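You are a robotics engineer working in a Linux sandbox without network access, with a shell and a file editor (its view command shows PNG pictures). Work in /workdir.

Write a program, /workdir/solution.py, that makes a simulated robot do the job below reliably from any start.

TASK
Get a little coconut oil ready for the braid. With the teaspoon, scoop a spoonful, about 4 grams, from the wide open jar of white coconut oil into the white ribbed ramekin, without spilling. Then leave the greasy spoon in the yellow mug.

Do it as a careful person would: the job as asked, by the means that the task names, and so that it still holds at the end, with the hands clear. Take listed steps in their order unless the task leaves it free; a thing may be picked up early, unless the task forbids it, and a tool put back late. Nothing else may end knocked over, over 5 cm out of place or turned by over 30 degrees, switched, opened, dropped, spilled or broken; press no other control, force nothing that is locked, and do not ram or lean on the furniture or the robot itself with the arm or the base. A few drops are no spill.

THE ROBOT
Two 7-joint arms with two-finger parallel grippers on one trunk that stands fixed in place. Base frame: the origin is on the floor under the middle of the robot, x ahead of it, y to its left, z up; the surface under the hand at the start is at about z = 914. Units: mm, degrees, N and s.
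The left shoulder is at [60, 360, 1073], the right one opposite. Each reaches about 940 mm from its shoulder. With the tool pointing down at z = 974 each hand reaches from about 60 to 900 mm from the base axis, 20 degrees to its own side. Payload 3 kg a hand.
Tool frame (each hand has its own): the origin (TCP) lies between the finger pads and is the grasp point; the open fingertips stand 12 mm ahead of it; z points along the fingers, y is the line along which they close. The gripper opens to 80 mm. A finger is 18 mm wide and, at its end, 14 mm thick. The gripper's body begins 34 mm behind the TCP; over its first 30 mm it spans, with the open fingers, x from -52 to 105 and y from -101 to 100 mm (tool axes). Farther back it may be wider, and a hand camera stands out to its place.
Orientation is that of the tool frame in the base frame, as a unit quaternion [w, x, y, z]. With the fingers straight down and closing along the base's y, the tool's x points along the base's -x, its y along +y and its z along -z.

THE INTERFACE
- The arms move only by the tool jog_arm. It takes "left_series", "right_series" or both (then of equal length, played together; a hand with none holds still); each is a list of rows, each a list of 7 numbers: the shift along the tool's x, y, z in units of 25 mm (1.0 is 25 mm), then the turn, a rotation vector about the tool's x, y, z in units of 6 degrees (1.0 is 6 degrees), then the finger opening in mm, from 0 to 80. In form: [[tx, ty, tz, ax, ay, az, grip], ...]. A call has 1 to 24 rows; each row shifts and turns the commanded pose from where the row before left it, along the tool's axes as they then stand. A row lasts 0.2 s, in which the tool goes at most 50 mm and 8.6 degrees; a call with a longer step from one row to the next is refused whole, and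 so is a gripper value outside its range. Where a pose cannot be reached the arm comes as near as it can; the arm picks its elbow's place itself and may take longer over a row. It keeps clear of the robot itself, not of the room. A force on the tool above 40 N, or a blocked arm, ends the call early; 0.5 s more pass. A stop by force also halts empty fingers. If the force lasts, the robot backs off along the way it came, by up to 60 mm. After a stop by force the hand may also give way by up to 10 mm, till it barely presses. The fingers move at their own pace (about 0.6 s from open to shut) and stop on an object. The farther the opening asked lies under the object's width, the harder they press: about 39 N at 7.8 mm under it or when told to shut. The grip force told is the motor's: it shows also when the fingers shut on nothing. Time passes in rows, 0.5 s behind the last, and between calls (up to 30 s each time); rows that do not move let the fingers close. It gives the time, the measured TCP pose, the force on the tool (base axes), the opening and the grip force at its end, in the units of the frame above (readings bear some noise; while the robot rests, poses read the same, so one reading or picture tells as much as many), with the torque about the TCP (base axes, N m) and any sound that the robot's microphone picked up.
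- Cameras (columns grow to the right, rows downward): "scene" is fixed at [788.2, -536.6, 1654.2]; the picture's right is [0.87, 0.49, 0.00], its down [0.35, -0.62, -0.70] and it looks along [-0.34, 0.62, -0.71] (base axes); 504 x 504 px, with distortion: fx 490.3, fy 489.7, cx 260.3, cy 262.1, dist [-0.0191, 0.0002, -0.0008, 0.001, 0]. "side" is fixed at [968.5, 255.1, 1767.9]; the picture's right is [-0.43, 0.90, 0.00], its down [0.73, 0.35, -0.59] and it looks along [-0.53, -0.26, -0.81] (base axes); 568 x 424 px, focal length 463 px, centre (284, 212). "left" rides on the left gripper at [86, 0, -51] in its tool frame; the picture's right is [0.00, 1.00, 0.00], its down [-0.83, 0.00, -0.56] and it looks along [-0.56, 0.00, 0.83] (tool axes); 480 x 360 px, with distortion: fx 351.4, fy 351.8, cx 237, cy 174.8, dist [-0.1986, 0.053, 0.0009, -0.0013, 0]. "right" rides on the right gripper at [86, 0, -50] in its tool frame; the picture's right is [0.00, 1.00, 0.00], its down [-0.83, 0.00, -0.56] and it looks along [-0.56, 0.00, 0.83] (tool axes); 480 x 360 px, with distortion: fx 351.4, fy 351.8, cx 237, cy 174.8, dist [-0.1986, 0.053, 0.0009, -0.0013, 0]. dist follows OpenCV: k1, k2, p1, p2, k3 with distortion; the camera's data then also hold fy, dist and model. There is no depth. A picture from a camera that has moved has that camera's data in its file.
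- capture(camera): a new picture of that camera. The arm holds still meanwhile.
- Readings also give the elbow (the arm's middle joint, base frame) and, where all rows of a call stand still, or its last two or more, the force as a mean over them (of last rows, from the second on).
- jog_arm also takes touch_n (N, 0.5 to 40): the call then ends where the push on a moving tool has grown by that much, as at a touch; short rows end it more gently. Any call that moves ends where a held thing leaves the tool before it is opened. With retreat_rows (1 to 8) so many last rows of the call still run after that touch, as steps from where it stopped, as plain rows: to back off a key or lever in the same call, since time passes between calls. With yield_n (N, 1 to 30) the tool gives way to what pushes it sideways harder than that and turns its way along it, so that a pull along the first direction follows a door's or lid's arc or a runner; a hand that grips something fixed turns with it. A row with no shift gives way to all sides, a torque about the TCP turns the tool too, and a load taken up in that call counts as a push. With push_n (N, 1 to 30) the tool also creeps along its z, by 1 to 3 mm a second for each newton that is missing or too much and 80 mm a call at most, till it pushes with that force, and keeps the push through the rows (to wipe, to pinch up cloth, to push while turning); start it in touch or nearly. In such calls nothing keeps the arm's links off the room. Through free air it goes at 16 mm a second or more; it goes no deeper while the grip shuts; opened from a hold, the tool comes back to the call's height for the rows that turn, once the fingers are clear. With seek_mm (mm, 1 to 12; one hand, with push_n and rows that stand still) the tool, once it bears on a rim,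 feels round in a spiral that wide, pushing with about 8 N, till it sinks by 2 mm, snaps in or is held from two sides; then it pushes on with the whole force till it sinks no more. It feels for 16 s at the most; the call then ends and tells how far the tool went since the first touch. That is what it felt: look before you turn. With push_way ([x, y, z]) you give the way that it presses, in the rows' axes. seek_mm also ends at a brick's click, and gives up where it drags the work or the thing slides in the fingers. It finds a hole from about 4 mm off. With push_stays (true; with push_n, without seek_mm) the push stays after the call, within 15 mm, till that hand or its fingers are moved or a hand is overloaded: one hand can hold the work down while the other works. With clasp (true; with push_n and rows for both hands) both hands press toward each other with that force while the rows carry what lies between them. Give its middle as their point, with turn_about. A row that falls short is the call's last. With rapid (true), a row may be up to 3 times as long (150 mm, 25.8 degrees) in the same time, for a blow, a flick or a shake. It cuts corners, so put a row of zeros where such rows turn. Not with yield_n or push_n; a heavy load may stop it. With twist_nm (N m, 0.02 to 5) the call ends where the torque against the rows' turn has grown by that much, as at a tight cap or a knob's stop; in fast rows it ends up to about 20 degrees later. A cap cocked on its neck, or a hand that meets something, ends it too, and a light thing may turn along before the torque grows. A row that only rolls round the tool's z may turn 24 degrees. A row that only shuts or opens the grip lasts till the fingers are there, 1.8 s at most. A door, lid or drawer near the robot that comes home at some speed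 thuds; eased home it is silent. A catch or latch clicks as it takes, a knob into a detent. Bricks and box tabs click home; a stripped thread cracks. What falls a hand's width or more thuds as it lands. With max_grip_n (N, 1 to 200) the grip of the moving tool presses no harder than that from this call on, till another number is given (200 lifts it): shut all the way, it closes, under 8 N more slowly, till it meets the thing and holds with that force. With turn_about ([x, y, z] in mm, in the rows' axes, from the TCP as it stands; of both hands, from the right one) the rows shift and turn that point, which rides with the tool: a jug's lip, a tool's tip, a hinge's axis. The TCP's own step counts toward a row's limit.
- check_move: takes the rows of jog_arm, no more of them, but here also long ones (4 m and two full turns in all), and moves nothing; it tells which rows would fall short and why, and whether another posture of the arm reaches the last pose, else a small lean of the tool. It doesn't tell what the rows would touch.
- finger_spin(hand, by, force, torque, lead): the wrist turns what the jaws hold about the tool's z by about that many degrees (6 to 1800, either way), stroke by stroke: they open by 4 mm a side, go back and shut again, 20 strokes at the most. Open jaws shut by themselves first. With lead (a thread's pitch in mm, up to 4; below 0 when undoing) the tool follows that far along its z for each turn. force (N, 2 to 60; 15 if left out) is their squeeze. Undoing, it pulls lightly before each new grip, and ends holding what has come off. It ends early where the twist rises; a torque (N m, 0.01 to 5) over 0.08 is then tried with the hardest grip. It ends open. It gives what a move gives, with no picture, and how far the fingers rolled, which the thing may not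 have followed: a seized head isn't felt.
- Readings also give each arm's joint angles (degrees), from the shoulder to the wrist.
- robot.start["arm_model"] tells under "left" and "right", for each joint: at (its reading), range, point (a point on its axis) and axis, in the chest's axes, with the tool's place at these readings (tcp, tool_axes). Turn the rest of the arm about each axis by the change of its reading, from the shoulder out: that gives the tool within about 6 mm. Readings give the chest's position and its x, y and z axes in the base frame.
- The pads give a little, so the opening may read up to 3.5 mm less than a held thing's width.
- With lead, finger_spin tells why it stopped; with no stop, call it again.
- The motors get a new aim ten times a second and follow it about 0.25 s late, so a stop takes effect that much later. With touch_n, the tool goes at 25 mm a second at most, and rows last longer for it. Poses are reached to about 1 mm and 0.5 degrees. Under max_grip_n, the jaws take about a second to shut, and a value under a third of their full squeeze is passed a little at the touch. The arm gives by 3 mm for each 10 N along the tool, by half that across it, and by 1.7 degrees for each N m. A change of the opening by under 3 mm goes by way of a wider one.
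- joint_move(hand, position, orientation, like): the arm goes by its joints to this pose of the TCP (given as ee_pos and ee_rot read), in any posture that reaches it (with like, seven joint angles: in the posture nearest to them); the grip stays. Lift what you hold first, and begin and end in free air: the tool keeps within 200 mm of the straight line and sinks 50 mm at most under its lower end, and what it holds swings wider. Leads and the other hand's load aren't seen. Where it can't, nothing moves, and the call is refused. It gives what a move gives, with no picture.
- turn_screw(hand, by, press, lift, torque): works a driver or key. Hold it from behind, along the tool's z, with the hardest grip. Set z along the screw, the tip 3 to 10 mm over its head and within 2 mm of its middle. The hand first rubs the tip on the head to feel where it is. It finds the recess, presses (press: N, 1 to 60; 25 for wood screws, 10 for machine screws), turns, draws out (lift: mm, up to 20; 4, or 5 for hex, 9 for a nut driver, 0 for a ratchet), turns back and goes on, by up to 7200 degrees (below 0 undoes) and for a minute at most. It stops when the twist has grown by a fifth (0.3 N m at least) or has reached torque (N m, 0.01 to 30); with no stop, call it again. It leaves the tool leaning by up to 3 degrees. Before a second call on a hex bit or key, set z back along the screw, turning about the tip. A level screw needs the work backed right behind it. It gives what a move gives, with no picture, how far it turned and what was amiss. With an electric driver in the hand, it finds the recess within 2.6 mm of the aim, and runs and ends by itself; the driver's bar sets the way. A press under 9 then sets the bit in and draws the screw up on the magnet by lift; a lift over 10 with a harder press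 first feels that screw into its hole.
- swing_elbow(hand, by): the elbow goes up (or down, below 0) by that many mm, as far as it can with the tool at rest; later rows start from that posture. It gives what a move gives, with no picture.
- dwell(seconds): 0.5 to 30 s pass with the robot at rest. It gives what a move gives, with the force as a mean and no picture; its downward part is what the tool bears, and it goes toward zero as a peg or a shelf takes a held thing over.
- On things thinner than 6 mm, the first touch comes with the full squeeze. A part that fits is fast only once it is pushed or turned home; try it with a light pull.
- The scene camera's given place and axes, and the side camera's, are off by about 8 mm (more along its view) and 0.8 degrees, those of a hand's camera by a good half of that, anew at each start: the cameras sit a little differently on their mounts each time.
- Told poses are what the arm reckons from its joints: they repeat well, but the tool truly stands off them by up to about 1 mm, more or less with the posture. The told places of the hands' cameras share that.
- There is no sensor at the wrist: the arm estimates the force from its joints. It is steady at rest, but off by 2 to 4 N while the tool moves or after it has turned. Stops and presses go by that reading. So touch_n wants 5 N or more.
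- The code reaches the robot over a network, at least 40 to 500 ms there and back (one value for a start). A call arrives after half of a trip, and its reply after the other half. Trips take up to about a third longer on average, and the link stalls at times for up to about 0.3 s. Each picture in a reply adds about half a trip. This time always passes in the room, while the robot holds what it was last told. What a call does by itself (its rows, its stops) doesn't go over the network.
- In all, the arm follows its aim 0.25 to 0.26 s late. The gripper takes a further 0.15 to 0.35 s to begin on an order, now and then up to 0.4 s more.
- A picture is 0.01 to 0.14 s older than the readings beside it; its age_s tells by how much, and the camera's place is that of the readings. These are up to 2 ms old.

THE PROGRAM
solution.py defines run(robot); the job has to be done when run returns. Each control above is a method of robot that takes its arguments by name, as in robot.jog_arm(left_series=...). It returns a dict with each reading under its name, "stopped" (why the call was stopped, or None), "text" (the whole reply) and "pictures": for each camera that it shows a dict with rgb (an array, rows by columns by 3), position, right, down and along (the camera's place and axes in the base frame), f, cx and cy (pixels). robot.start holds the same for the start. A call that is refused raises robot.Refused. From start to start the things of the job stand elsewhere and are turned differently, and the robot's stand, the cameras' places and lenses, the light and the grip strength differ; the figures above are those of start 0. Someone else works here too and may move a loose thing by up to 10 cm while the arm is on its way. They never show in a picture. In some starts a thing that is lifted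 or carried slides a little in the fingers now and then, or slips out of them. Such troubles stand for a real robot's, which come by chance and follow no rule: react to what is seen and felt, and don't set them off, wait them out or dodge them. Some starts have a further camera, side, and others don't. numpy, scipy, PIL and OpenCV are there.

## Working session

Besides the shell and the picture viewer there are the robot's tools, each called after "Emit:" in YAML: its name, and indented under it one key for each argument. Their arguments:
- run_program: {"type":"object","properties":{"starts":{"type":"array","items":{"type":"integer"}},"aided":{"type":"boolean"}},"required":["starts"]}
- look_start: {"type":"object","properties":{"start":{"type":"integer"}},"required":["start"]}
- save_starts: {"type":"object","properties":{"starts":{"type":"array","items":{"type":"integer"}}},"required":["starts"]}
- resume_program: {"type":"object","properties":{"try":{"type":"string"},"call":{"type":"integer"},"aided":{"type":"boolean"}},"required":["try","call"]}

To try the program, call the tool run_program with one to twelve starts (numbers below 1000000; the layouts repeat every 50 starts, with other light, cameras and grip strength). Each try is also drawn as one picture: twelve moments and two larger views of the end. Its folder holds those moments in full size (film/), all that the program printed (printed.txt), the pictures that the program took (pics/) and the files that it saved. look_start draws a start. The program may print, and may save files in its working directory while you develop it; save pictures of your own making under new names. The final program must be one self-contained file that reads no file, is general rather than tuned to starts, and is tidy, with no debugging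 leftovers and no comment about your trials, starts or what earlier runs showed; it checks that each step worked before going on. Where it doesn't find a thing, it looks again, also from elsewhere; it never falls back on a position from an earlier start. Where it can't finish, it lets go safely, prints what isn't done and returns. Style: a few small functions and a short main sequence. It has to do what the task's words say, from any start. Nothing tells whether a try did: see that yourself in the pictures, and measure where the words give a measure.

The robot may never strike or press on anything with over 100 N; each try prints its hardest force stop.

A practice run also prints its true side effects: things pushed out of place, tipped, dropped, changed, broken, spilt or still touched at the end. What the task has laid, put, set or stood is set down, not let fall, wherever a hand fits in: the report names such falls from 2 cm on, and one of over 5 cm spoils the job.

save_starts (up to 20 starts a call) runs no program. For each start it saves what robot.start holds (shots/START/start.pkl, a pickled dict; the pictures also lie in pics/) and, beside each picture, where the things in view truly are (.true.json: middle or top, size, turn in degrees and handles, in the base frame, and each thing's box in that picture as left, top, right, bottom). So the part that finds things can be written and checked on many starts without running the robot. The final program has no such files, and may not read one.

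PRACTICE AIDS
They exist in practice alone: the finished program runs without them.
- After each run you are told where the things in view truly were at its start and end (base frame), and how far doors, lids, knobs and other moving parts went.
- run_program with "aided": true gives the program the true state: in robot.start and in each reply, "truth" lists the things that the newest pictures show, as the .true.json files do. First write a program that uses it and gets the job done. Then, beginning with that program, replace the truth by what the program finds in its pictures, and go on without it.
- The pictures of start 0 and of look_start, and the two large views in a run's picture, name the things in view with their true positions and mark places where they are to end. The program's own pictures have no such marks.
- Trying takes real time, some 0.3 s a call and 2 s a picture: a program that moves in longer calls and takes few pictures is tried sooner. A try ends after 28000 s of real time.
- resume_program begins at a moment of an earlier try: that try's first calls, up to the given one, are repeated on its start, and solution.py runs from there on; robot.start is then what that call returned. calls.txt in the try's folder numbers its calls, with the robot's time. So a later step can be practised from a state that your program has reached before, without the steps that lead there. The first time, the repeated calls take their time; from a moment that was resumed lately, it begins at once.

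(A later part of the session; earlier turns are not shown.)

```bash
cd /workdir && wc -l src/*.py && cat src/a_head.py src/b_geom.py src/c_arm.py
```

```text
   53 src/a_head.py
   86 src/b_geom.py
  200 src/c_arm.py
  241 src/d_see.py
  237 src/e_job.py
   88 src/f_main.py
  905 total
"""Scoop a spoonful of coconut oil from the jar into the ramekin, then leave the spoon in the mug.

Lengths are in mm and angles in degrees. A pose is [x, y, z, heading, pitch, bank]: its x axis
points along the heading, dipped by the pitch, and its z axis down, swung aside by the bank.
"""
from collections import namedtuple
from contextlib import suppress
from itertools import combinations, product

import cv2
import numpy as np
from scipy.ndimage import map_coordinates
from scipy.spatial.transform import Rotation

COUNTER, FAR_REACH = 914.0, 835.0

# A vessel shows as a pale drum (radius ring, from foot up to level), darker within if hollow.
# Its rim has the radius mouth at the height top, and with its handle it fills the radius bulk.
Vessel = namedtuple("Vessel", "name ring foot level hollow mouth top bulk")
JAR = Vessel("jar", 39.3, COUNTER + 3, COUNTER + 57, False, 35.0, COUNTER + 80, 43.0)
RAMEKIN = Vessel("ramekin", 45.0, COUNTER + 10, COUNTER + 44, True, 42.0, COUNTER + 46, 45.0)
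MUG = Vessel("mug", 38.5, COUNTER + 95, COUNTER + 95, True, 37.0, COUNTER + 95, 77.0)
MICROWAVE_TOP = COUNTER + 275

# The teaspoon along its length, bowl last: place, half width, height when it lies face up.
SPOON_PROFILE = np.array([
    (-69, 2.0, 2.0), (-64, 4.4, 2.0), (-50, 4.5, 2.5), (-30, 4.1, 5.5), (-10, 3.3, 10.0), (0, 2.8, 12.0),
    (15, 2.2, 13.5), (23, 2.8, 13.0), (25, 4.2, 12.5), (28, 8.4, 11.8), (32, 11.3, 10.9), (38, 13.4, 10.0),
    (45, 14.5, 9.1), (52, 13.8, 8.7), (58, 11.8, 8.7), (63, 9.4, 8.9), (67, 6.2, 9.0), (70, 1.6, 9.0)])
TIP = np.array([70.0, 0.0, -9.0])
HANDLE_ON_EDGE = 3.3  # the fingers shut further than this only on a handle that has rolled over
# A spoon that was found rests in a vessel, or on the counter if that is None.
Spoon = namedtuple("Spoon", "match pose vessel")
LUMP_RADIUS, DOLLOP_RADIUS = 10.7, 13.0  # of 4 g of oil, as it clings to the spoon and as it lies in the ramekin

# Balls (x, y, z, radius) that cover the hand, its camera and the last link, in the tool frame.
HAND_BALLS = np.array([(0, y, -55, 24) for y in range(-84, 85, 21)] + [
    (0, -80, -95, 30), (0, 80, -95, 30), (-38, 0, -62, 26), (93, 0, -67, 22), (55, 0, -85, 12),
    (0, 0, -140, 52), (0, 0, -240, 55)], float)
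CAMERA, SIGHT = np.array([86.0, 0, -50]), np.array([-0.5624, 0, 0.8269])
UPPER_ARM, FOREARM = 327.0, 393.0
Posture = namedtuple("Posture", "balls twist bend span")
Frame = namedtuple("Frame", "origin axes")


class Trouble(Exception):
    """The job cannot be carried on."""


class SpoonLost(Exception):
    """The spoon is not in the fingers as it should be, and has to be taken up anew."""


# ---------------------------------------------------------------- geometry

def wrap(angle):
    return (angle + 180) % 360 - 180


def unit(vector):
    return vector / np.linalg.norm(vector, axis=-1, keepdims=True)


def direction(heading):
    angle = np.radians(heading)
    return np.stack([np.cos(angle), np.sin(angle), np.zeros_like(angle)], -1)


def axes(pose):
    return Rotation.from_euler("ZXY", pose[..., [3, 5, 4]], degrees=True).as_matrix() * [1, -1, -1]


def place(pose, points):
    """Points given in the frame of a pose, or of many poses, in the outer frame."""
    origin = pose[:3] if pose.ndim == 1 else pose[:, None, :3]
    return origin + np.asarray(points, float) @ np.swapaxes(axes(pose), -1, -2)


def pose_with(point, at, heading, pitch=0, bank=0):
    """The pose, or poses, with this point of their own at the given place."""
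    pose = np.stack(np.broadcast_arrays(0.0, 0.0, 0.0, heading, pitch, bank), -1)
    pose[..., :3] = at - np.einsum("...ij,...j", axes(pose), point)
    return pose


def raised(pose, height):
    return pose + [0, 0, height, 0, 0, 0]


def in_steps(poses, step, turn):
    """The way through the poses in short steps, without the first pose."""
    way = []
    for start, end in zip(poses, poses[1:]):
        change = end - start
        count = max(np.linalg.norm(change[:3]) / step, np.linalg.norm(change[3:]) / turn, 1)
        way.extend(np.linspace(start, end, int(np.ceil(count)) + 1)[1:])
    return way


def spoon_line(places):
    """Points on the spoon's middle line, in its own frame."""
    height = np.interp(places, SPOON_PROFILE[:, 0], SPOON_PROFILE[:, 2])
    return np.stack([places, np.zeros_like(height), -height], -1)


def spoon_half_width(places):
    return np.interp(places, SPOON_PROFILE[:, 0], SPOON_PROFILE[:, 1], left=0, right=0)


class Hold(namedtuple("Hold", "along depth lean turn", defaults=[0])):
    """The spoon's place `along` lies `depth` ahead of the TCP; the hand leans back and is turned."""

    def hand(self, spoon):
        pinch = place(spoon, [spoon_line(self.along)])[..., 0, :]
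        pitch, bank = spoon[..., 4:].T * np.cos(np.radians(self.turn))
        return pose_with([0, 0, self.depth], pinch, spoon[..., 3] + self.turn, pitch - self.lean, bank)

    def spoon(self, hand):
        pinch, same = place(hand, [0, 0, self.depth]), np.cos(np.radians(self.turn))
        return pose_with(spoon_line(self.along), pinch, hand[3] - self.turn,
                         same * (hand[4] + self.lean), same * hand[5])


def gazes(target, distance, headings, slants):
    """Options for a hand to aim its camera at the target, slanted from straight down, best by the first slant."""
    return [(2 * abs(slant - slants[0]), [pose_with(CAMERA + distance * SIGHT, target, heading, slant - 34)], None)
            for heading, slant in product(headings, slants)]


def finger_balls(hand, opening):
    centres = [(0, side * (opening / 2 + y), z) for side in (-1, 1) for y, z in ((8, 2), (20, -24))]
    return np.c_[place(hand, centres), np.full(4, 13)]


def spoon_balls(spoon):
    places = np.linspace(-62, 60, 14)
    return np.c_[place(spoon, spoon_line(places)), spoon_half_width(places) + 3]


# ---------------------------------------------------------------- moving

class Arm:
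    def __init__(self, robot, side, room):
        self.robot, self.side, self.room = robot, side, room
        self.sign = 1 if side == "left" else -1
        self.state = robot.start
        self.shoulder = np.add(self.state["chest position"], self.state["arm_model"][side]["point"][0])
        self.opening, self.hold = 80.0, None
        self.mount = camera_mount(self.state["pictures"][side], self.tool, self.read("width"))

    def read(self, name):
        return np.array(self.state[f"{self.side}_{name}"], float)

    @property
    def rotation(self):
        return Rotation.from_quat(np.roll(self.read("ee_rot"), -1))

    @property
    def tool(self):
        return Frame(self.read("ee_pos"), self.rotation.as_matrix())

    def unwound(self, pose, twist):
        """The pose's heading, counted so that turning toward it keeps the last joint in its range."""
        x, y = self.shoulder[:2] - pose[:2]
        heading = np.degrees(np.arctan2(y, x)) % 360 + self.sign * (twist - 45)
        return heading + wrap(pose[3] - heading)

    @property
    def pose(self):
        angles = Rotation.from_matrix(self.tool.axes * [1, -1, -1]).as_euler("ZXY", degrees=True)
        pose = np.r_[self.read("ee_pos"), angles[[0, 2, 1]]]
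        pose[3] = self.unwound(pose, self.read("joint angles")[6] + 45)
        return pose

    def posture(self, poses):
        """How the arm would stand for each of the poses, with its elbow up."""
        poses = np.atleast_2d(poses)
        x, y, z = np.moveaxis(axes(poses), -1, 0)
        flange, elbow = poses[:, :3] - 207 * z, self.shoulder
        for _ in range(3):
            offset = unit(np.cross(z, np.cross(elbow - flange, z)))
            wrist = flange + 88 * offset
            span = np.linalg.norm(wrist - self.shoulder, axis=1, keepdims=True)
            out = (wrist - self.shoulder) / span
            ahead = np.minimum((UPPER_ARM ** 2 - FOREARM ** 2 + span ** 2) / (2 * span), UPPER_ARM)
            up = np.sqrt(UPPER_ARM ** 2 - ahead ** 2) * unit([0, 0, 1] - out * out[:, 2:])
            elbow = self.shoulder + ahead * out + up
        forearm = np.vstack([wrist + share * (elbow - wrist) for share in (0, 0.25, 0.5, 0.75)])
        hand = np.c_[np.vstack(place(poses, HAND_BALLS[:, :3])), np.tile(HAND_BALLS[:, 3], len(poses))]
        twist = np.degrees(np.arctan2(np.sum(offset * y, 1), np.sum(offset * x, 1)))
        bend = np.degrees(np.arccos(np.sum(unit(wrist - elbow) * z, 1)))
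        return Posture(np.vstack([hand, np.insert(forearm, 3, 75, 1)]), wrap(self.sign * twist + 45), bend, span[:, 0])

    def tips(self, pose, with_spoon=True):
        """Balls that cover the fingers and the spoon in them."""
        balls = finger_balls(pose, max(self.opening, self.read("width")))
        return np.vstack([balls, spoon_balls(self.hold.spoon(pose))]) if self.hold and with_spoon else balls

    def view(self, hide_spoon=True):
        picture = self.robot.capture(camera=self.side)["pictures"][self.side]
        return View(picture, self.tool, self.mount, self.tips(self.pose, hide_spoon))

    def route(self, goal):
        """The lowest clear way to the goal, bent toward the shoulder where it would overstretch the arm."""
        start = self.pose
        span = max(690, *self.posture([start, goal]).span)
        margin = np.clip(self.gap([start, goal]), 4, 12)
        for floor in np.arange(min(start[2], goal[2]), 1360, 20):
            up, over = (raised(pose, max(floor - pose[2], 0)) for pose in (start, goal))
            across = np.array(in_steps([up, over], 32, 7.9))
            excess = np.maximum(self.posture(across).span - span, 0)
            across[:, :2] += 1.1 * excess[:, None] * unit(self.shoulder[:2] - across[:, :2])
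            if self.gap(across) >= margin:
                break
        return [up] * int(up[2] > start[2]) + list(across) + [goal] * int(over[2] > goal[2])

    def gap(self, poses):
        return self.room.gap(np.vstack([self.posture(poses).balls, *map(self.tips, poses)]))

    def rows(self, way):
        point, rotation, rows = self.read("ee_pos"), self.rotation, []
        for pose in way:
            aim = Rotation.from_matrix(axes(pose))
            shift = rotation.inv().apply(pose[:3] - point) / 25
            turn = (rotation.inv() * aim).as_rotvec(degrees=True) / 6
            rows.append(np.r_[shift, turn, self.opening].tolist())
            point, rotation = pose[:3], aim
        return rows

    def reaches(self, poses):
        route = self.route(poses[0])
        rows = self.rows([*route[:-1:len(route) // 12 + 1], *poses])
        return f"{self.side} hand would fall short" not in self.robot.check_move(**{f"{self.side}_series": rows})

    def effort(self, poses):
        """How near the poses bring the arm to things and to its limits; infinite if too near."""
        posture = self.posture(poses)
        gap, span = self.room.gap(posture.balls), posture.span.max()
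        twist, bend = np.abs(posture.twist).max(), posture.bend.min()
        if gap < 2 or span > 722 or twist > 155 or bend < 30:
            return np.inf
        return np.maximum([20 - gap, span - 670, twist - 120, 55 - bend], 0) @ [6, 2, 2, 2]

    def least_effort(self, options):
        return min((cost + self.effort(poses) for cost, poses, _ in options), default=np.inf)

    def choose(self, options):
        """The easiest of the (cost, poses, label) options that the arm can do, as (poses, label)."""
        ranked, heading = [], self.pose[3]
        for cost, poses, label in options:
            poses = np.array(poses, float)
            poses[:, 3] += self.unwound(poses[0], self.posture(poses[0]).twist[0]) - poses[0, 3]
            ranked.append((cost + self.effort(poses) + 0.3 * abs(poses[0, 3] - heading), poses, label))
        for cost, poses, label in sorted(ranked, key=lambda option: option[0])[:8]:
            if np.isfinite(cost) and self.reaches(poses):
                return poses, label
        return None, None

    def play(self, rows, **limits):
        """Run the rows; False if the arm was stopped."""
        for part in np.array_split(rows, (len(rows) + 23) // 24):
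            self.state = self.robot.jog_arm(**{f"{self.side}_series": part.tolist()}, **limits)
            if self.hold and (self.read("width") < 1.5 or "left the tool" in (self.state["stopped"] or "")):
                raise SpoonLost
            if self.state["stopped"]:
                return False
        return True

    def follow(self, poses, step=35, turn=8, **limits):
        """Go through the poses; True if the last one was reached."""
        free = self.play(self.rows(in_steps([self.pose, *poses], step, turn)), **limits)
        return free and np.linalg.norm(self.pose[:3] - poses[-1][:3]) < 5

    def travel(self, goal):
        return self.follow(self.route(goal))

    def park(self):
        self.travel(np.array([330.0, 400 * self.sign, 1300, 180, 0, 0]))

    def approach(self, options):
        """Go to the start of the easiest option, if need be by way of an easy posture: (poses, label)."""
        options = list(options)
        for _ in range(2):
            poses, label = self.choose(options)
            if poses is not None and self.travel(poses[0]):
                return poses, label
            self.travel(np.array([540.0, 120 * self.sign, 1080, 180, -10, 0]))
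        raise Trouble(f"the {self.side} arm cannot reach its work")

    def look_at(self, target, distance, headings=range(0, 360, 15), slants=(5, 20, 35)):
        self.approach(gazes(target, distance, headings, slants))
        return self.view()

    def set_fingers(self, opening, **limits):
        self.opening = float(opening)
        self.play([[0, 0, 0, 0, 0, 0, self.opening]], **limits)

    def feel_down_to(self, pose):
        self.follow([pose], step=4, touch_n=6)

    def set_down(self):
        """Lower the spoon until it touches whatever is below, and leave it there."""
        self.hold = None
        self.feel_down_to(raised(self.pose, COUNTER + 20 - self.pose[2]))
        self.release()

    def release(self):
        """Open the fingers a little and draw them off what they held."""
        self.hold = None
        self.set_fingers(15)
        back = np.r_[place(self.pose, [0, 0, -25]), self.pose[3:]]
        self.follow([back, raised(back, 50)], step=15)
        self.opening = 80.0


class Room:
    """Where the things stand."""

    def __init__(self):
        self.centres = {}
        self.microwave = -250.0

    def free_spots(self, spots, distance, but=None):
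        """Those of the spots that keep the distance from the middle of each vessel but the named one."""
        for vessel, centre in self.centres.items():
            if vessel is not but:
                spots = spots[np.linalg.norm(spots - centre, axis=1) > distance]
        return spots

    def gap(self, balls, tight=False):
        """The least room between the balls and the vessels, the microwave or the counter."""
        x, y, z, radius = balls.T
        beside = [(np.maximum(y - self.microwave, 410 - x), MICROWAVE_TOP)]
        for vessel, at in self.centres.items():
            beside.append((np.hypot(x - at[0], y - at[1]) - (vessel.ring + 2 if tight else vessel.bulk), vessel.top))
        gaps = [np.hypot(np.maximum(side, 0), np.maximum(z - top, 0)) for side, top in beside]
        return (np.min([*gaps, z - COUNTER + 8], axis=0) - radius).min()
```

```bash
cd /workdir && cat src/d_see.py
```

```text
# ---------------------------------------------------------------- seeing

class View:
    """A hand camera's picture and where it was taken from. Wood is low in the layers grey and blue."""

    def __init__(self, picture, tool, mount, hidden=()):
        self.lens, self.tool = picture, tool
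        self.set_mount(mount)
        rgb = cv2.GaussianBlur(picture["rgb"].astype(np.float32), (0, 0), 0.8)
        for ball in hidden:
            radius = ball[3] / self.pixel_size(ball[:3])[0]
            cv2.circle(rgb, self.pixels(ball[:3]).astype(int).tolist(), int(radius), (np.nan,) * 3, -1)
        red, green, blue = np.moveaxis(rgb, -1, 0)
        self.grey = np.minimum((blue + 2) / (red + 12), 0.7)
        self.blue, self.light = np.log(blue + 25), np.log(green + 10)
        self.usual = np.nanmedian(self.light)
        solid = np.nan_to_num(self.grey, nan=0.7)
        self.thin = self.grey - cv2.morphologyEx(solid, cv2.MORPH_OPEN, np.ones((21, 21), np.uint8))

    def set_mount(self, mount):
        self.origin = self.tool.origin + self.tool.axes @ mount.origin
        self.axes = self.tool.axes @ mount.axes

    def pixel_size(self, points):
        return np.linalg.norm(points - self.origin, axis=-1, keepdims=True) / self.lens["f"]

    def pixels(self, points):
        local = (points - self.origin) @ self.axes
        depth = np.maximum(local[..., 2], 1)
        x, y = local[..., 0] / depth, local[..., 1] / depth
        k1, k2, p1, p2, k3 = self.lens.get("dist", np.zeros(5))
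        r = np.minimum(x * x + y * y, 1.5)
        gain = 1 + r * (k1 + r * (k2 + r * k3)) + 2 * np.clip(p1 * y + p2 * x, -0.1, 0.1)
        return np.stack([self.lens["cx"] + self.lens["f"] * (x * gain + p2 * r),
                         self.lens["cy"] + self.lens.get("fy", self.lens["f"]) * (y * gain + p1 * r)], -1)

    def sample(self, layer, points):
        """The layer's value where each point appears; NaN where it is out of sight."""
        columns, rows = np.moveaxis(self.pixels(points), -1, 0)
        return map_coordinates(layer, [rows, columns], order=1, cval=np.nan)

    def contrast(self, layer, inside, outside):
        return self.sample(layer, inside) - self.sample(layer, outside)

    def outer_edge(self, points, normals):
        """How clearly the colour changes across an outline and stays even beyond it."""
        width = 1.5 * self.pixel_size(points[:, :1]) * normals
        colours = [[self.sample(layer, points + k * width) for layer in (self.light, self.blue)] for k in (-1, 1, 3)]
        across, beyond = np.tanh(5 * np.linalg.norm(np.diff(colours, axis=0), axis=1))
        return across - 0.5 * beyond


def seen_mean(values, least=0.6):
    """The mean of each row over what was in sight, lessened if that is under the least share."""
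    count = np.maximum(np.isfinite(values).sum(-1), least * values.shape[-1])
    return np.nansum(values, -1) / count


def grid(*ranges):
    return np.stack(np.meshgrid(*ranges, indexing="ij"), -1).reshape(-1, len(ranges)).astype(float)


def around(centre, reach, step=4):
    return centre[:2] + grid(*[np.arange(-reach, reach + 1, step)] * 2)


def best_fit(score, guesses, steps):
    """Climb from the best of the guesses in ever finer steps: (parameters, score)."""
    values = np.concatenate([score(part) for part in np.array_split(guesses, len(guesses) // 4000 + 1)])
    best, top = guesses[values.argmax()], values.max()
    moves = grid(*[(-step, 0, step) if step else (0,) for step in steps])
    for scale in (1, 0.5, 0.25, 0.12):
        for _ in range(6):
            values = score(best + scale * moves)
            if values.max() <= top:
                break
            best, top = best + scale * moves[values.argmax()], values.max()
    return best, top


def camera_mount(picture, tool, opening):
    """The camera's frame in the tool frame, corrected by where it sees the white fingertips."""
    mount = Frame((picture["position"] - tool.origin) @ tool.axes,
                  tool.axes.T @ np.transpose([picture[axis] for axis in ("right", "down", "along")]))
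    view = View(picture, Frame(np.zeros(3), np.eye(3)), mount)

    def border(inset):
        sides = [(y, z) for y in (9.3 + inset, 14 - inset) for z in np.linspace(1, 11, 5)]
        end = [(y, 12 - inset) for y in np.linspace(10.5, 12.8, 5)]
        return np.array([(9, side * (opening / 2 + y), z) for side in (-1, 1) for y, z in sides + end])

    def score(shifts):
        return seen_mean(np.tanh(view.contrast(view.blue, border(0.6) - shifts[:, None], border(-0.6) - shifts[:, None])), 1)

    shift, match = best_fit(score, grid(*[np.arange(-12, 12.1, 1.2)] * 3), (0.6, 0.6, 0.6))
    return Frame(mount.origin + shift, mount.axes) if match > 0.3 else mount


def aligned_mount(mount, views, spots):
    """The mount, turned about the fingertips until the views agree on the wood's grain at the spots."""
    def grain(view, turns):
        turned = [at - np.cross(np.radians(turns @ view.tool.axes.T)[:, None], at - view.tool.origin)
                  for at in (spots, spots + [4, 0, 0], spots + [0, 4, 0])]
        return np.hstack([np.tanh(gain * view.contrast(view.light, turned[0], beside))
                          for gain, beside in zip((30, 10), turned[1:])])

    def score(turns):
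        grains = [grain(view, turns) for view in views]
        agreement = seen_mean(np.hstack([one * other for one, other in combinations(grains, 2)]), 0.3)
        return agreement - 0.002 * np.sum(turns ** 2, axis=1)

    turn, match = best_fit(score, grid(*[np.arange(-1.6, 1.7, 0.4)] * 3), (0.2, 0.2, 0.2))
    turn = Rotation.from_rotvec(turn * (match > 0.05), degrees=True).as_matrix()
    return Frame(turn @ mount.origin, turn @ mount.axes)


def fit_vessel(views, vessel, guesses):
    """The middle at which the vessel's outline best matches the views, and how well it does."""
    outward = direction(np.arange(0, 360, 7.5))

    def edges(view, centres):
        rim = np.c_[centres, np.full(len(centres), vessel.level)][:, None] + vessel.ring * outward
        pixel = view.pixel_size(rim[:, :1])
        if vessel.hollow:
            within = 0.3 * np.tanh(view.contrast(view.light, rim - 3 * outward, rim - 12 * outward))
        else:  # from afar, where the hand casts no shade, the oil is evenly white
            uneven = np.abs(view.contrast(view.light, rim - 10 * outward, rim - 22 * outward))
            within = np.where(pixel[..., 0] > 1, 0.1 - np.tanh(3 * uneven), 0)
        rim[np.sum((view.origin - rim) * outward, -1) > 0, 2] = vessel.foot
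        widths = 2 * pixel * outward, (pixel + 2.5) * outward
        return within + sum(np.tanh(view.contrast(view.blue, rim - width, rim + width)) for width in widths) / 2

    return best_fit(lambda centres: seen_mean(np.hstack([edges(view, centres) for view in views]), 0.5),
                    guesses, (2, 2))


def spoon_outline(spoons, places):
    """Points on both edges of the spoon at these places, and the outward directions there."""
    sides, places = np.tile([-1, 1], len(places)), np.repeat(places, 2)
    outline = spoon_line(places) + np.outer(sides * spoon_half_width(places), [0, 1, 0])
    flare = spoon_half_width(places - 0.5) - spoon_half_width(places + 0.5)
    points = place(spoons, outline)
    return points, place(spoons, outline + unit(np.c_[flare, sides, 0 * flare])) - points


def spoon_match(views, spoons):
    """How well a grey spoon in each of these poses matches the views."""
    points, normals = spoon_outline(spoons, np.r_[-69, np.linspace(-69, 70, 24), 70])
    values = []
    for view in views:
        width = (0.7 + view.pixel_size(points[:, :1])) * normals
        inside, outside = (view.sample(view.grey, points + side * width) for side in (-1, 1.3))
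        lighter = view.contrast(view.light, points - width, points + 1.3 * width)
        on_pale = 0.5 * np.tanh(4 * np.abs(lighter))
        on_wood = np.tanh(4 * (inside - outside)) + np.clip(2 * lighter + 0.4, -1, 0)
        values.append(np.where(outside > 0.42, on_pale, on_wood) - 3 * np.maximum(0.25 - inside, 0))
    sunk = np.maximum(COUNTER - points[..., 2].min(-1), 0)
    return seen_mean(np.hstack(values), 0.7 / len(views) ** 0.5) - 0.05 * sunk


def fit_spoon(views, spots):
    """The spoon that lies on the counter, within reach, with its handle over one of the spots."""
    spots = np.insert(spots[spots[:, 0] < FAR_REACH], 2, COUNTER + 8, 1)
    thin = seen_mean(np.stack([view.sample(view.thin, spots) for view in views], -1), 0.5)
    index, heading = grid(np.argsort(-thin)[:300], range(0, 360, 4)).T
    guesses = pose_with([-20, 0, -8], spots[index.astype(int)], heading)
    pose, match = best_fit(lambda spoons: spoon_match(views, spoons), guesses, (2, 2, 0, 2, 0, 0))
    return Spoon(match, pose, None)


def fit_propped(views, vessel, centre):
    """The spoon with its bowl in the vessel and its handle on the rim."""
    def spoons(fits):
        heading, pitch, span, aside = fits.T
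        on_rim = np.r_[centre, vessel.top] - vessel.mouth * direction(heading + aside)
        return pose_with(spoon_line(TIP[0] - span / np.cos(np.radians(pitch))), on_rim, heading, pitch)

    def score(fits):
        points, normals = spoon_outline(spoons(fits), np.linspace(-69, 70, 30))
        sunk = np.maximum(COUNTER - points[..., 2].min(-1), 0)
        return seen_mean(np.hstack([view.outer_edge(points, normals) for view in views])) - 0.05 * sunk

    steepest = np.degrees(np.arctan2(vessel.top - COUNTER - 4, 2 * vessel.mouth - 12))
    guesses = grid(range(0, 360, 3), steepest * np.array([0, 0.6, 0.8, 0.9, 1, 1.06]),
                   2 * vessel.mouth - np.arange(4, 21, 4), range(-21, 22, 3))
    fit, match = best_fit(score, guesses, (1, 1, 1, 1))
    return Spoon(match, spoons(fit[None])[0], False, vessel)


def refit_spoon(view, spoon):
    """The lying spoon, looked for only where it was last seen."""
    guesses = spoon.pose + grid(range(-10, 11, 2), range(-10, 11, 2), [0], range(-8, 9, 2), [0], [0])
    pose, match = best_fit(lambda poses: spoon_match([view], poses), guesses, (1, 1, 0, 1, 0, 0))
    return spoon._replace(pose=pose, match=match)


def fit_hold(view, hand, hold):
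    """The hold after any sliding or tilting of the spoon between the pads, and how well it matches."""
    def score(fits):
        spoons = hold._replace(along=fits[:, 0], lean=fits[:, 1]).spoon(hand)
        spoons[:, :3] += fits[:, 2:] * axes(hand)[:, 1]
        return seen_mean(view.outer_edge(*spoon_outline(spoons, np.linspace(20, 70, 28))), 0.5)

    guesses = [hold.along, hold.lean, 0] + grid(np.arange(-9, 12, 0.6), range(-8, 24), np.arange(-2.4, 2.5, 0.6))
    (along, lean, _), match = best_fit(score, guesses, (0.3, 0.5, 0.3))
    return hold._replace(along=along, lean=lean), match


def fit_oval(view, pose, reach):
    """The mean radius of a smooth oval that lies flat within reach of the pose, or 0 if none shows."""
    outward = direction(np.arange(0, 360, 10))

    def score(ovals):
        middle, size = np.insert(ovals[:, None, :2], 2, 0, -1), np.insert(ovals[:, None, 2:], 2, 1, -1)
        normal = 2 * view.pixel_size(pose[:3]) * unit(outward / size)

        def change(share, way):
            shades = [view.sample(view.blue, place(pose, middle + share * size * outward + k * way)) for k in (-1, 0, 1)]
            return np.abs(np.diff(shades, axis=0)).sum(0)

        across, rest = change(1, normal), change(1, np.cross(normal, [0, 0, 1])) + 0.5 * change(0.55, normal)
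        edge = (across - rest) / (across + rest + 0.04)
        x, y, length, width = ovals.T
        likely = (width > 5) & (np.abs(length / width - 1.1) < 0.4) & (np.hypot(x, y) + length < reach)
        return likely * (seen_mean(edge) + seen_mean(edge[:, outward[:, 0] < 0])) / 2

    x, y, stretch, width = grid(*[np.linspace(12 - reach, reach - 12, 15)] * 2, (0.85, 1, 1.15, 1.3), range(6, 17)).T
    oval, match = best_fit(score, np.c_[x, y, stretch * width, width], (0.6,) * 4)
    return np.sqrt(oval[2] * oval[3]) * (match > 0.38)


def microwave_front(views):
    """The y of the front of the black microwave at the right end of the counter."""
    for y in np.arange(-200.0, -600, -4):
        line = grid(range(520, 900, 10), [y], [COUNTER + 15])
        dark = np.concatenate([np.sign(view.usual - 0.8 - view.sample(view.light, line)) for view in views])
        if seen_mean(dark, 0.1) > 0.2:
            return y
    return -600.0
```

```bash
cd /workdir && cat src/e_job.py src/f_main.py
```

```text
# ---------------------------------------------------------------- handling the spoon

class Cook:
    """Both arms, of which one works at a time, and what they know of the things."""

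    def __init__(self, robot):
        self.room = Room()
        self.arms = [Arm(robot, side, self.room) for side in ("left", "right")]
        self.arm = self.spoon = None
        self.jolted = self.greasy = False

    def use(self, arm):
        if arm is not self.arm:
            self.arms[arm.sign > 0].park()
        self.arm = arm
        return arm

    def survey(self):
        """Find all the things, looking again from elsewhere until each one is clearly seen."""
        counter = grid(range(340, 880, 4), range(-440, 580, 4))
        for aside in (0, -90, 90):
            views = self.overlook(self.arms[0], 280 + aside) + self.overlook(self.arms[1], -150 - aside)
            self.room.centres, self.room.microwave, matches = {}, microwave_front(views) + 6, []
            for vessel in (JAR, RAMEKIN, MUG):
                spots = self.room.free_spots(counter[counter[:, 1] < 250], 70)
                self.room.centres[vessel], match = fit_vessel(views, vessel, spots)
                matches.append(match)
            self.spoon = fit_spoon(views, self.room.free_spots(counter, 50))
            if min(matches) > 0.35 and self.spoon.match > 0.5:
                return
        raise Trouble("the spoon, the jar, the ramekin and the mug are not all to be seen")

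    def overlook(self, arm, y):
        """Three views of a stretch of the counter, which also serve to align the arm's camera."""
        views = [self.use(arm).look_at([x, y, COUNTER], 460, (heading - 10, heading + 10), (slant, slant + 10))
                 for x, heading, slant in ((500, 180 + 45 * arm.sign, 10), (720, 180, 25), (620, 180 - 45 * arm.sign, 20))]
        arm.mount = aligned_mount(arm.mount, views, grid(range(500, 780, 6), range(y - 140, y + 160, 6), [COUNTER]))
        for view in views:
            view.set_mount(arm.mount)
        return views

    def locate(self, vessel):
        """Look at the vessel from close by, until it is where it was last seen."""
        match = 1
        for _ in range(5):
            known = self.room.centres[vessel]
            view = self.arm.look_at([*known, vessel.top], 160 if match > 0.3 else 320)
            centre, match = fit_vessel([view], vessel, self.room.free_spots(around(known, 130, 3), 70, vessel))
            if match > 0.3:
                self.room.centres[vessel] = centre
                if np.linalg.norm(centre - known) < 15:
                    return view
        raise Trouble(f"the {vessel.name} is not to be seen")

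    def find_spoon(self):
        """Look for the spoon round the hand from several sides, then in the vessels, and at last everywhere."""
        near, self.jolted = self.arm.pose[:2], True
        vessels = sorted(self.room.centres, key=lambda vessel: np.linalg.norm(self.room.centres[vessel] - near))
        if not any(self.sees_spoon_near(near, heading) for heading in (180, 260, 100)):
            if not any(map(self.sees_spoon_in, vessels)):
                self.survey()

    def sees_spoon_near(self, near, heading):
        """Whether a look from afar, and then one from close by, shows the spoon on the counter."""
        with suppress(Trouble):
            for distance, reach, spread in ((360, 260, 45), (220, 90, 180)):
                options = gazes([*near, COUNTER], distance, range(heading - spread, heading + spread, 15), (10, 25, 40))
                self.easiest({arm: options for arm in self.arms}).approach(options)
                self.spoon = fit_spoon([self.arm.view()], self.room.free_spots(around(near, reach, 3), 50))
                near = self.spoon.pose[:2]
            return self.spoon.match > 0.6
        return False

    def sees_spoon_in(self, vessel):
        self.spoon = fit_propped([self.locate(vessel)], vessel, self.room.centres[vessel])
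        return self.spoon.match > 0.42

    def easiest(self, options):
        """Turn to the arm that has the easiest option."""
        return self.use(min(self.arms, key=lambda arm: arm.least_effort(options[arm]) + 20 * (arm is not self.arm)))

    def strokes(self, hold, vessel, path):
        """The ways to lead the spoon's tip along a path in a vessel. Banking lets the hand reach farther."""
        ahead, height, pitch = np.transpose(path)
        for heading, bank in product(np.arange(0.0, 360, 10), range(-24, 25, 8)):
            tips = np.c_[self.room.centres[vessel] + np.outer(ahead, direction(heading)[:2]), COUNTER + height]
            yield 10 * abs(bank), hold.hand(pose_with(TIP, tips, heading, pitch, bank)), (heading, bank)

    def worker(self):
        """The arm that does the work at the three vessels most easily."""
        def effort(arm):
            return 100 * arm.sign + sum(min(1000, arm.least_effort(self.strokes(WORK_HOLD, vessel, path)))
                                        for vessel, path in ((JAR, SCOOP), (RAMEKIN, WIPE), (MUG, STOW)))
        return min(self.arms, key=effort)

    def grasps(self, worker):
        """The ways to take hold of the spoon where it is."""
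        spoon, options = self.spoon, []
        askew = self.jolted and not spoon.vessel
        for along, lean, turn in product((-12, -30, -45, -58), (35, 18, 0), (0, 180)):
            height = place(spoon.pose, spoon_line(along))[2] - COUNTER
            room_below = (height - 1 - 9 * np.sin(np.radians(lean))) / np.cos(np.radians(lean))
            hold = Hold(along, max(4, 12 - room_below), lean, turn)
            hand = hold.hand(spoon.pose)
            if self.room.gap(finger_balls(hand, 24), tight=True) > -3:
                cost = 0 if worker and self.fit_for_work(hold) else 200 - 3 * along
                options.append((cost + 60 * askew, [raised(hand, 100), hand], hold))
                if askew:
                    options.append((cost, [raised(hand, 100), hand, self.on_handle_end(hold)], hold))
        return options

    def fit_for_work(self, hold):
        return not self.spoon.vessel and hold._replace(depth=WORK_HOLD.depth) == WORK_HOLD

    def grasp(self, arm, options):
        """Close the fingers on the spoon, checking on the way down that it is still there."""
        arm.opening = 60.0
        (_, hand, *press), hold = arm.approach(options)
        self.spoon.pose[3] = hand[3] - hold.turn
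        self.check_spoon()
        arm.opening = 24.0
        arm.follow([raised(hold.hand(self.spoon.pose), 20)], step=25)
        self.check_spoon()
        if press:
            self.press_level(hold)
        arm.feel_down_to(hold.hand(self.spoon.pose))
        arm.hold, self.jolted = hold, False
        arm.set_fingers(0, max_grip_n=200)
        if arm.read("width") < HANDLE_ON_EDGE and not self.spoon.vessel:
            raise SpoonLost
        arm.follow([raised(arm.pose, 20)])

    def check_spoon(self):
        if not self.spoon.vessel:
            self.spoon = refit_spoon(self.arm.view(), self.spoon)
            if self.spoon.match < 0.5:
                raise SpoonLost

    def on_handle_end(self, hold):
        return pose_with([-9, 0, 12], place(self.spoon.pose, spoon_line(-62)), *hold.hand(self.spoon.pose)[3:])

    def press_level(self, hold):
        """Press on the end of the handle, for a spoon that lies askew would roll over between the pads."""
        arm, end = self.arm, self.on_handle_end(hold)
        arm.set_fingers(0)
        arm.follow([raised(end, 28), raised(end, 8)], step=15)
        arm.feel_down_to(raised(end, -2))
        arm.opening = 24.0
        arm.follow([raised(end, 28), raised(hold.hand(self.spoon.pose), 20)])
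        self.check_spoon()

    def free_places(self, worker):
        """Poses for the spoon on the open counter, with a cost that is low if the worker can take it well there."""
        for x, y, heading in product((540, 600), range(-40, 281, 40), range(0, 360, 30)):
            spoon = np.array([x, y, COUNTER, heading, 0, 0])
            if self.room.gap(spoon_balls(raised(spoon, 45))) > 35:
                way = sum(np.linalg.norm(spoon[:2] - end[:2]) for end in (self.arm.pose, self.room.centres[JAR]))
                yield min(worker.effort([WORK_HOLD.hand(spoon)]), 300) + 0.1 * way, spoon

    def lay_down(self, worker):
        arm, hold = self.arm, self.arm.hold
        poses, spoon = arm.approach([(cost, [raised(hold.hand(spoon), 20), hold.hand(spoon)], spoon)
                                     for cost, spoon in self.free_places(worker)])
        arm.feel_down_to(poses[1])
        arm.release()
        return spoon

    def take_spoon(self):
        """Get the spoon into the working hand, by way of the counter if it lies awkwardly."""
        worker = self.worker()
        for _ in range(8):
            if self.arm.hold:
                return
            options = {arm: self.grasps(arm is worker) for arm in self.arms}
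            arm = self.easiest(options)
            self.grasp(arm, options[arm])
            if self.spoon.vessel:
                arm.follow([raised(arm.pose, 80)], step=2)  # slowly, so that no oil comes along
                self.lay_down(worker)
                self.find_spoon()
            elif arm is not worker or not self.fit_for_work(arm.hold):
                self.spoon = self.spoon._replace(pose=self.lay_down(worker))
        raise Trouble("the spoon cannot be taken up")

    def persist(self, step):
        """Do the step, and begin it anew whenever the spoon gets away."""
        for attempt in range(10):
            try:
                if attempt:
                    self.find_spoon()
                return step(self)
            except SpoonLost:
                self.arm.release()
        raise Trouble("the spoon keeps getting away")

    def check_hold(self):
        """See how the spoon sits in the fingers by now, and give that view."""
        arm = self.arm
        view = arm.view(hide_spoon=False)
        hold, match = fit_hold(view, arm.pose, arm.hold)
        if match > 0.45:
            arm.hold = hold
        return view

    def carry_to(self, vessel):
        self.locate(vessel)
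        self.check_hold()

    def weigh_load(self):
        """The grams of oil on the spoon, by the size of the lump."""
        view = self.check_hold()
        spoon = self.arm.hold.spoon(self.arm.pose)
        return 4 * (fit_oval(view, np.r_[place(spoon, [54, 0, -7]), spoon[3:]], 19) / LUMP_RADIUS) ** 1.6

    def weigh_served(self):
        """The grams of oil in the ramekin, by the size of the dollop as seen past one side of the spoon or the other."""
        floor = np.r_[self.room.centres[RAMEKIN], COUNTER + 8, 0, 0, 0]
        for side in (-90, 90):
            self.arm.approach(gaze for heading in range(0, 360, 15)
                              for gaze in gazes(floor[:3] + 60 * direction(heading + side), 200, [heading], (5, 20)))
            radius = fit_oval(self.arm.view(), floor, 32)
            if radius:
                break
        return 4 * (radius / DOLLOP_RADIUS) ** 2.5

    def stroke(self, vessel, path, pace):
        """Lead the spoon's tip along the path, by pace in each row; where that fails, back out and give False."""
        arm = self.arm
        poses, _ = arm.approach(self.strokes(arm.hold, vessel, path))
        way = np.r_[0, np.cumsum(np.linalg.norm(np.diff(path, axis=0)[:, :2], axis=1))]
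        marks = np.arange(pace, way[-1] + pace, pace)
        done = arm.follow(np.transpose([np.interp(marks, way, column) for column in poses.T]))
        if not done:
            arm.follow([raised(arm.pose, 70)], step=5)
        return done


# ---------------------------------------------------------------- the job

# The path of the spoon's tip in each vessel: ahead of its middle, above the counter, spoon's pitch.
SCOOP = [(-10, 96, 50), (-11, 60, 55), (6, 30, 55), (21, 25, 51), (33, 30, 44), (33, 45, 33), (31, 60, 22),
         (28, 76, 15), (22, 98, 15)]
WIPE = [(24, 66, 20), (27, 20, 40), (27, 5.5, 40), (10, 4.5, 52), (-15, 4, 70), (-15, 30, 70), (5, 56, 45), (24, 66, 20)]
STOW = [(5, 120, 65), (26, 11, 62)]
WORK_HOLD = Hold(along=-12, depth=8, lean=35)
SPOONFUL = 4.0  # grams


def scoop(cook, wanted):
    """Dip until the spoon carries the grams wanted. A brisker stroke brings up more."""
    arm, pace, load = cook.arm, 3.5 + 0.18 * wanted, 0
    for attempt in range(8):
        cook.carry_to(JAR)
        if not load and (arm.hold.along > WORK_HOLD.along + 9 or arm.read("width") < HANDLE_ON_EDGE):
            cook.lay_down(arm)
            raise SpoonLost
        cook.greasy, load = True, 0
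        if cook.stroke(JAR, SCOOP, pace):
            arm.robot.dwell(seconds=3)  # what drips falls back into the jar
            load = cook.weigh_load()
            if abs(load - wanted) < 0.6 + 0.1 * attempt or not load:  # an unseen load shows in the ramekin
                return
            pace += 0.18 * (wanted - load)
    raise Trouble("the spoon does not bring up a spoonful")


def wipe(cook):
    """Wipe the spoon on the ramekin's floor, a little more firmly each time, until its lump is gone."""
    for press in (0, 1.5, 3):
        cook.carry_to(RAMEKIN)
        if cook.stroke(RAMEKIN, np.subtract(WIPE, (0, press, 0)), 4.5) and not cook.weigh_load():
            return


def serve_oil(cook):
    cook.take_spoon()
    served = cook.weigh_served() if cook.greasy else 0
    for _ in range(4):
        if served > 0.7 * SPOONFUL:
            print(f"About {served:.1f} g of oil are in the ramekin.")
            return
        scoop(cook, SPOONFUL - served)
        wipe(cook)
        served = cook.weigh_served()
    raise Trouble("too little oil arrives in the ramekin")


def lower_into_mug(cook):
    for _ in range(3):
        cook.carry_to(MUG)
        if cook.stroke(MUG, STOW, 12):
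            cook.arm.release()
            return
    raise Trouble("the spoon does not go into the mug")


def stow_spoon(cook):
    if cook.spoon.vessel is not MUG:
        cook.take_spoon()
        lower_into_mug(cook)
        if not cook.sees_spoon_in(MUG):
            raise SpoonLost
    print("The spoon is in the mug.")


def let_go(cook):
    """Put the spoon away, if it is still in hand, in the tidiest way that works."""
    for way in (lambda: lower_into_mug(cook), lambda: cook.lay_down(cook.arm), cook.arm.set_down):
        if cook.arm.hold:
            with suppress(Trouble, SpoonLost, cook.arm.robot.Refused):
                way()


def run(robot):
    cook = Cook(robot)
    to_do = {serve_oil: "a spoonful of oil in the ramekin", stow_spoon: "the spoon in the mug"}
    try:
        cook.survey()
        for step in list(to_do):
            cook.persist(step)
            del to_do[step]
    except (Trouble, robot.Refused) as trouble:
        print(f"Not done: {' and '.join(to_do.values())} ({trouble}).")
        let_go(cook)
    cook.arm.park()
```

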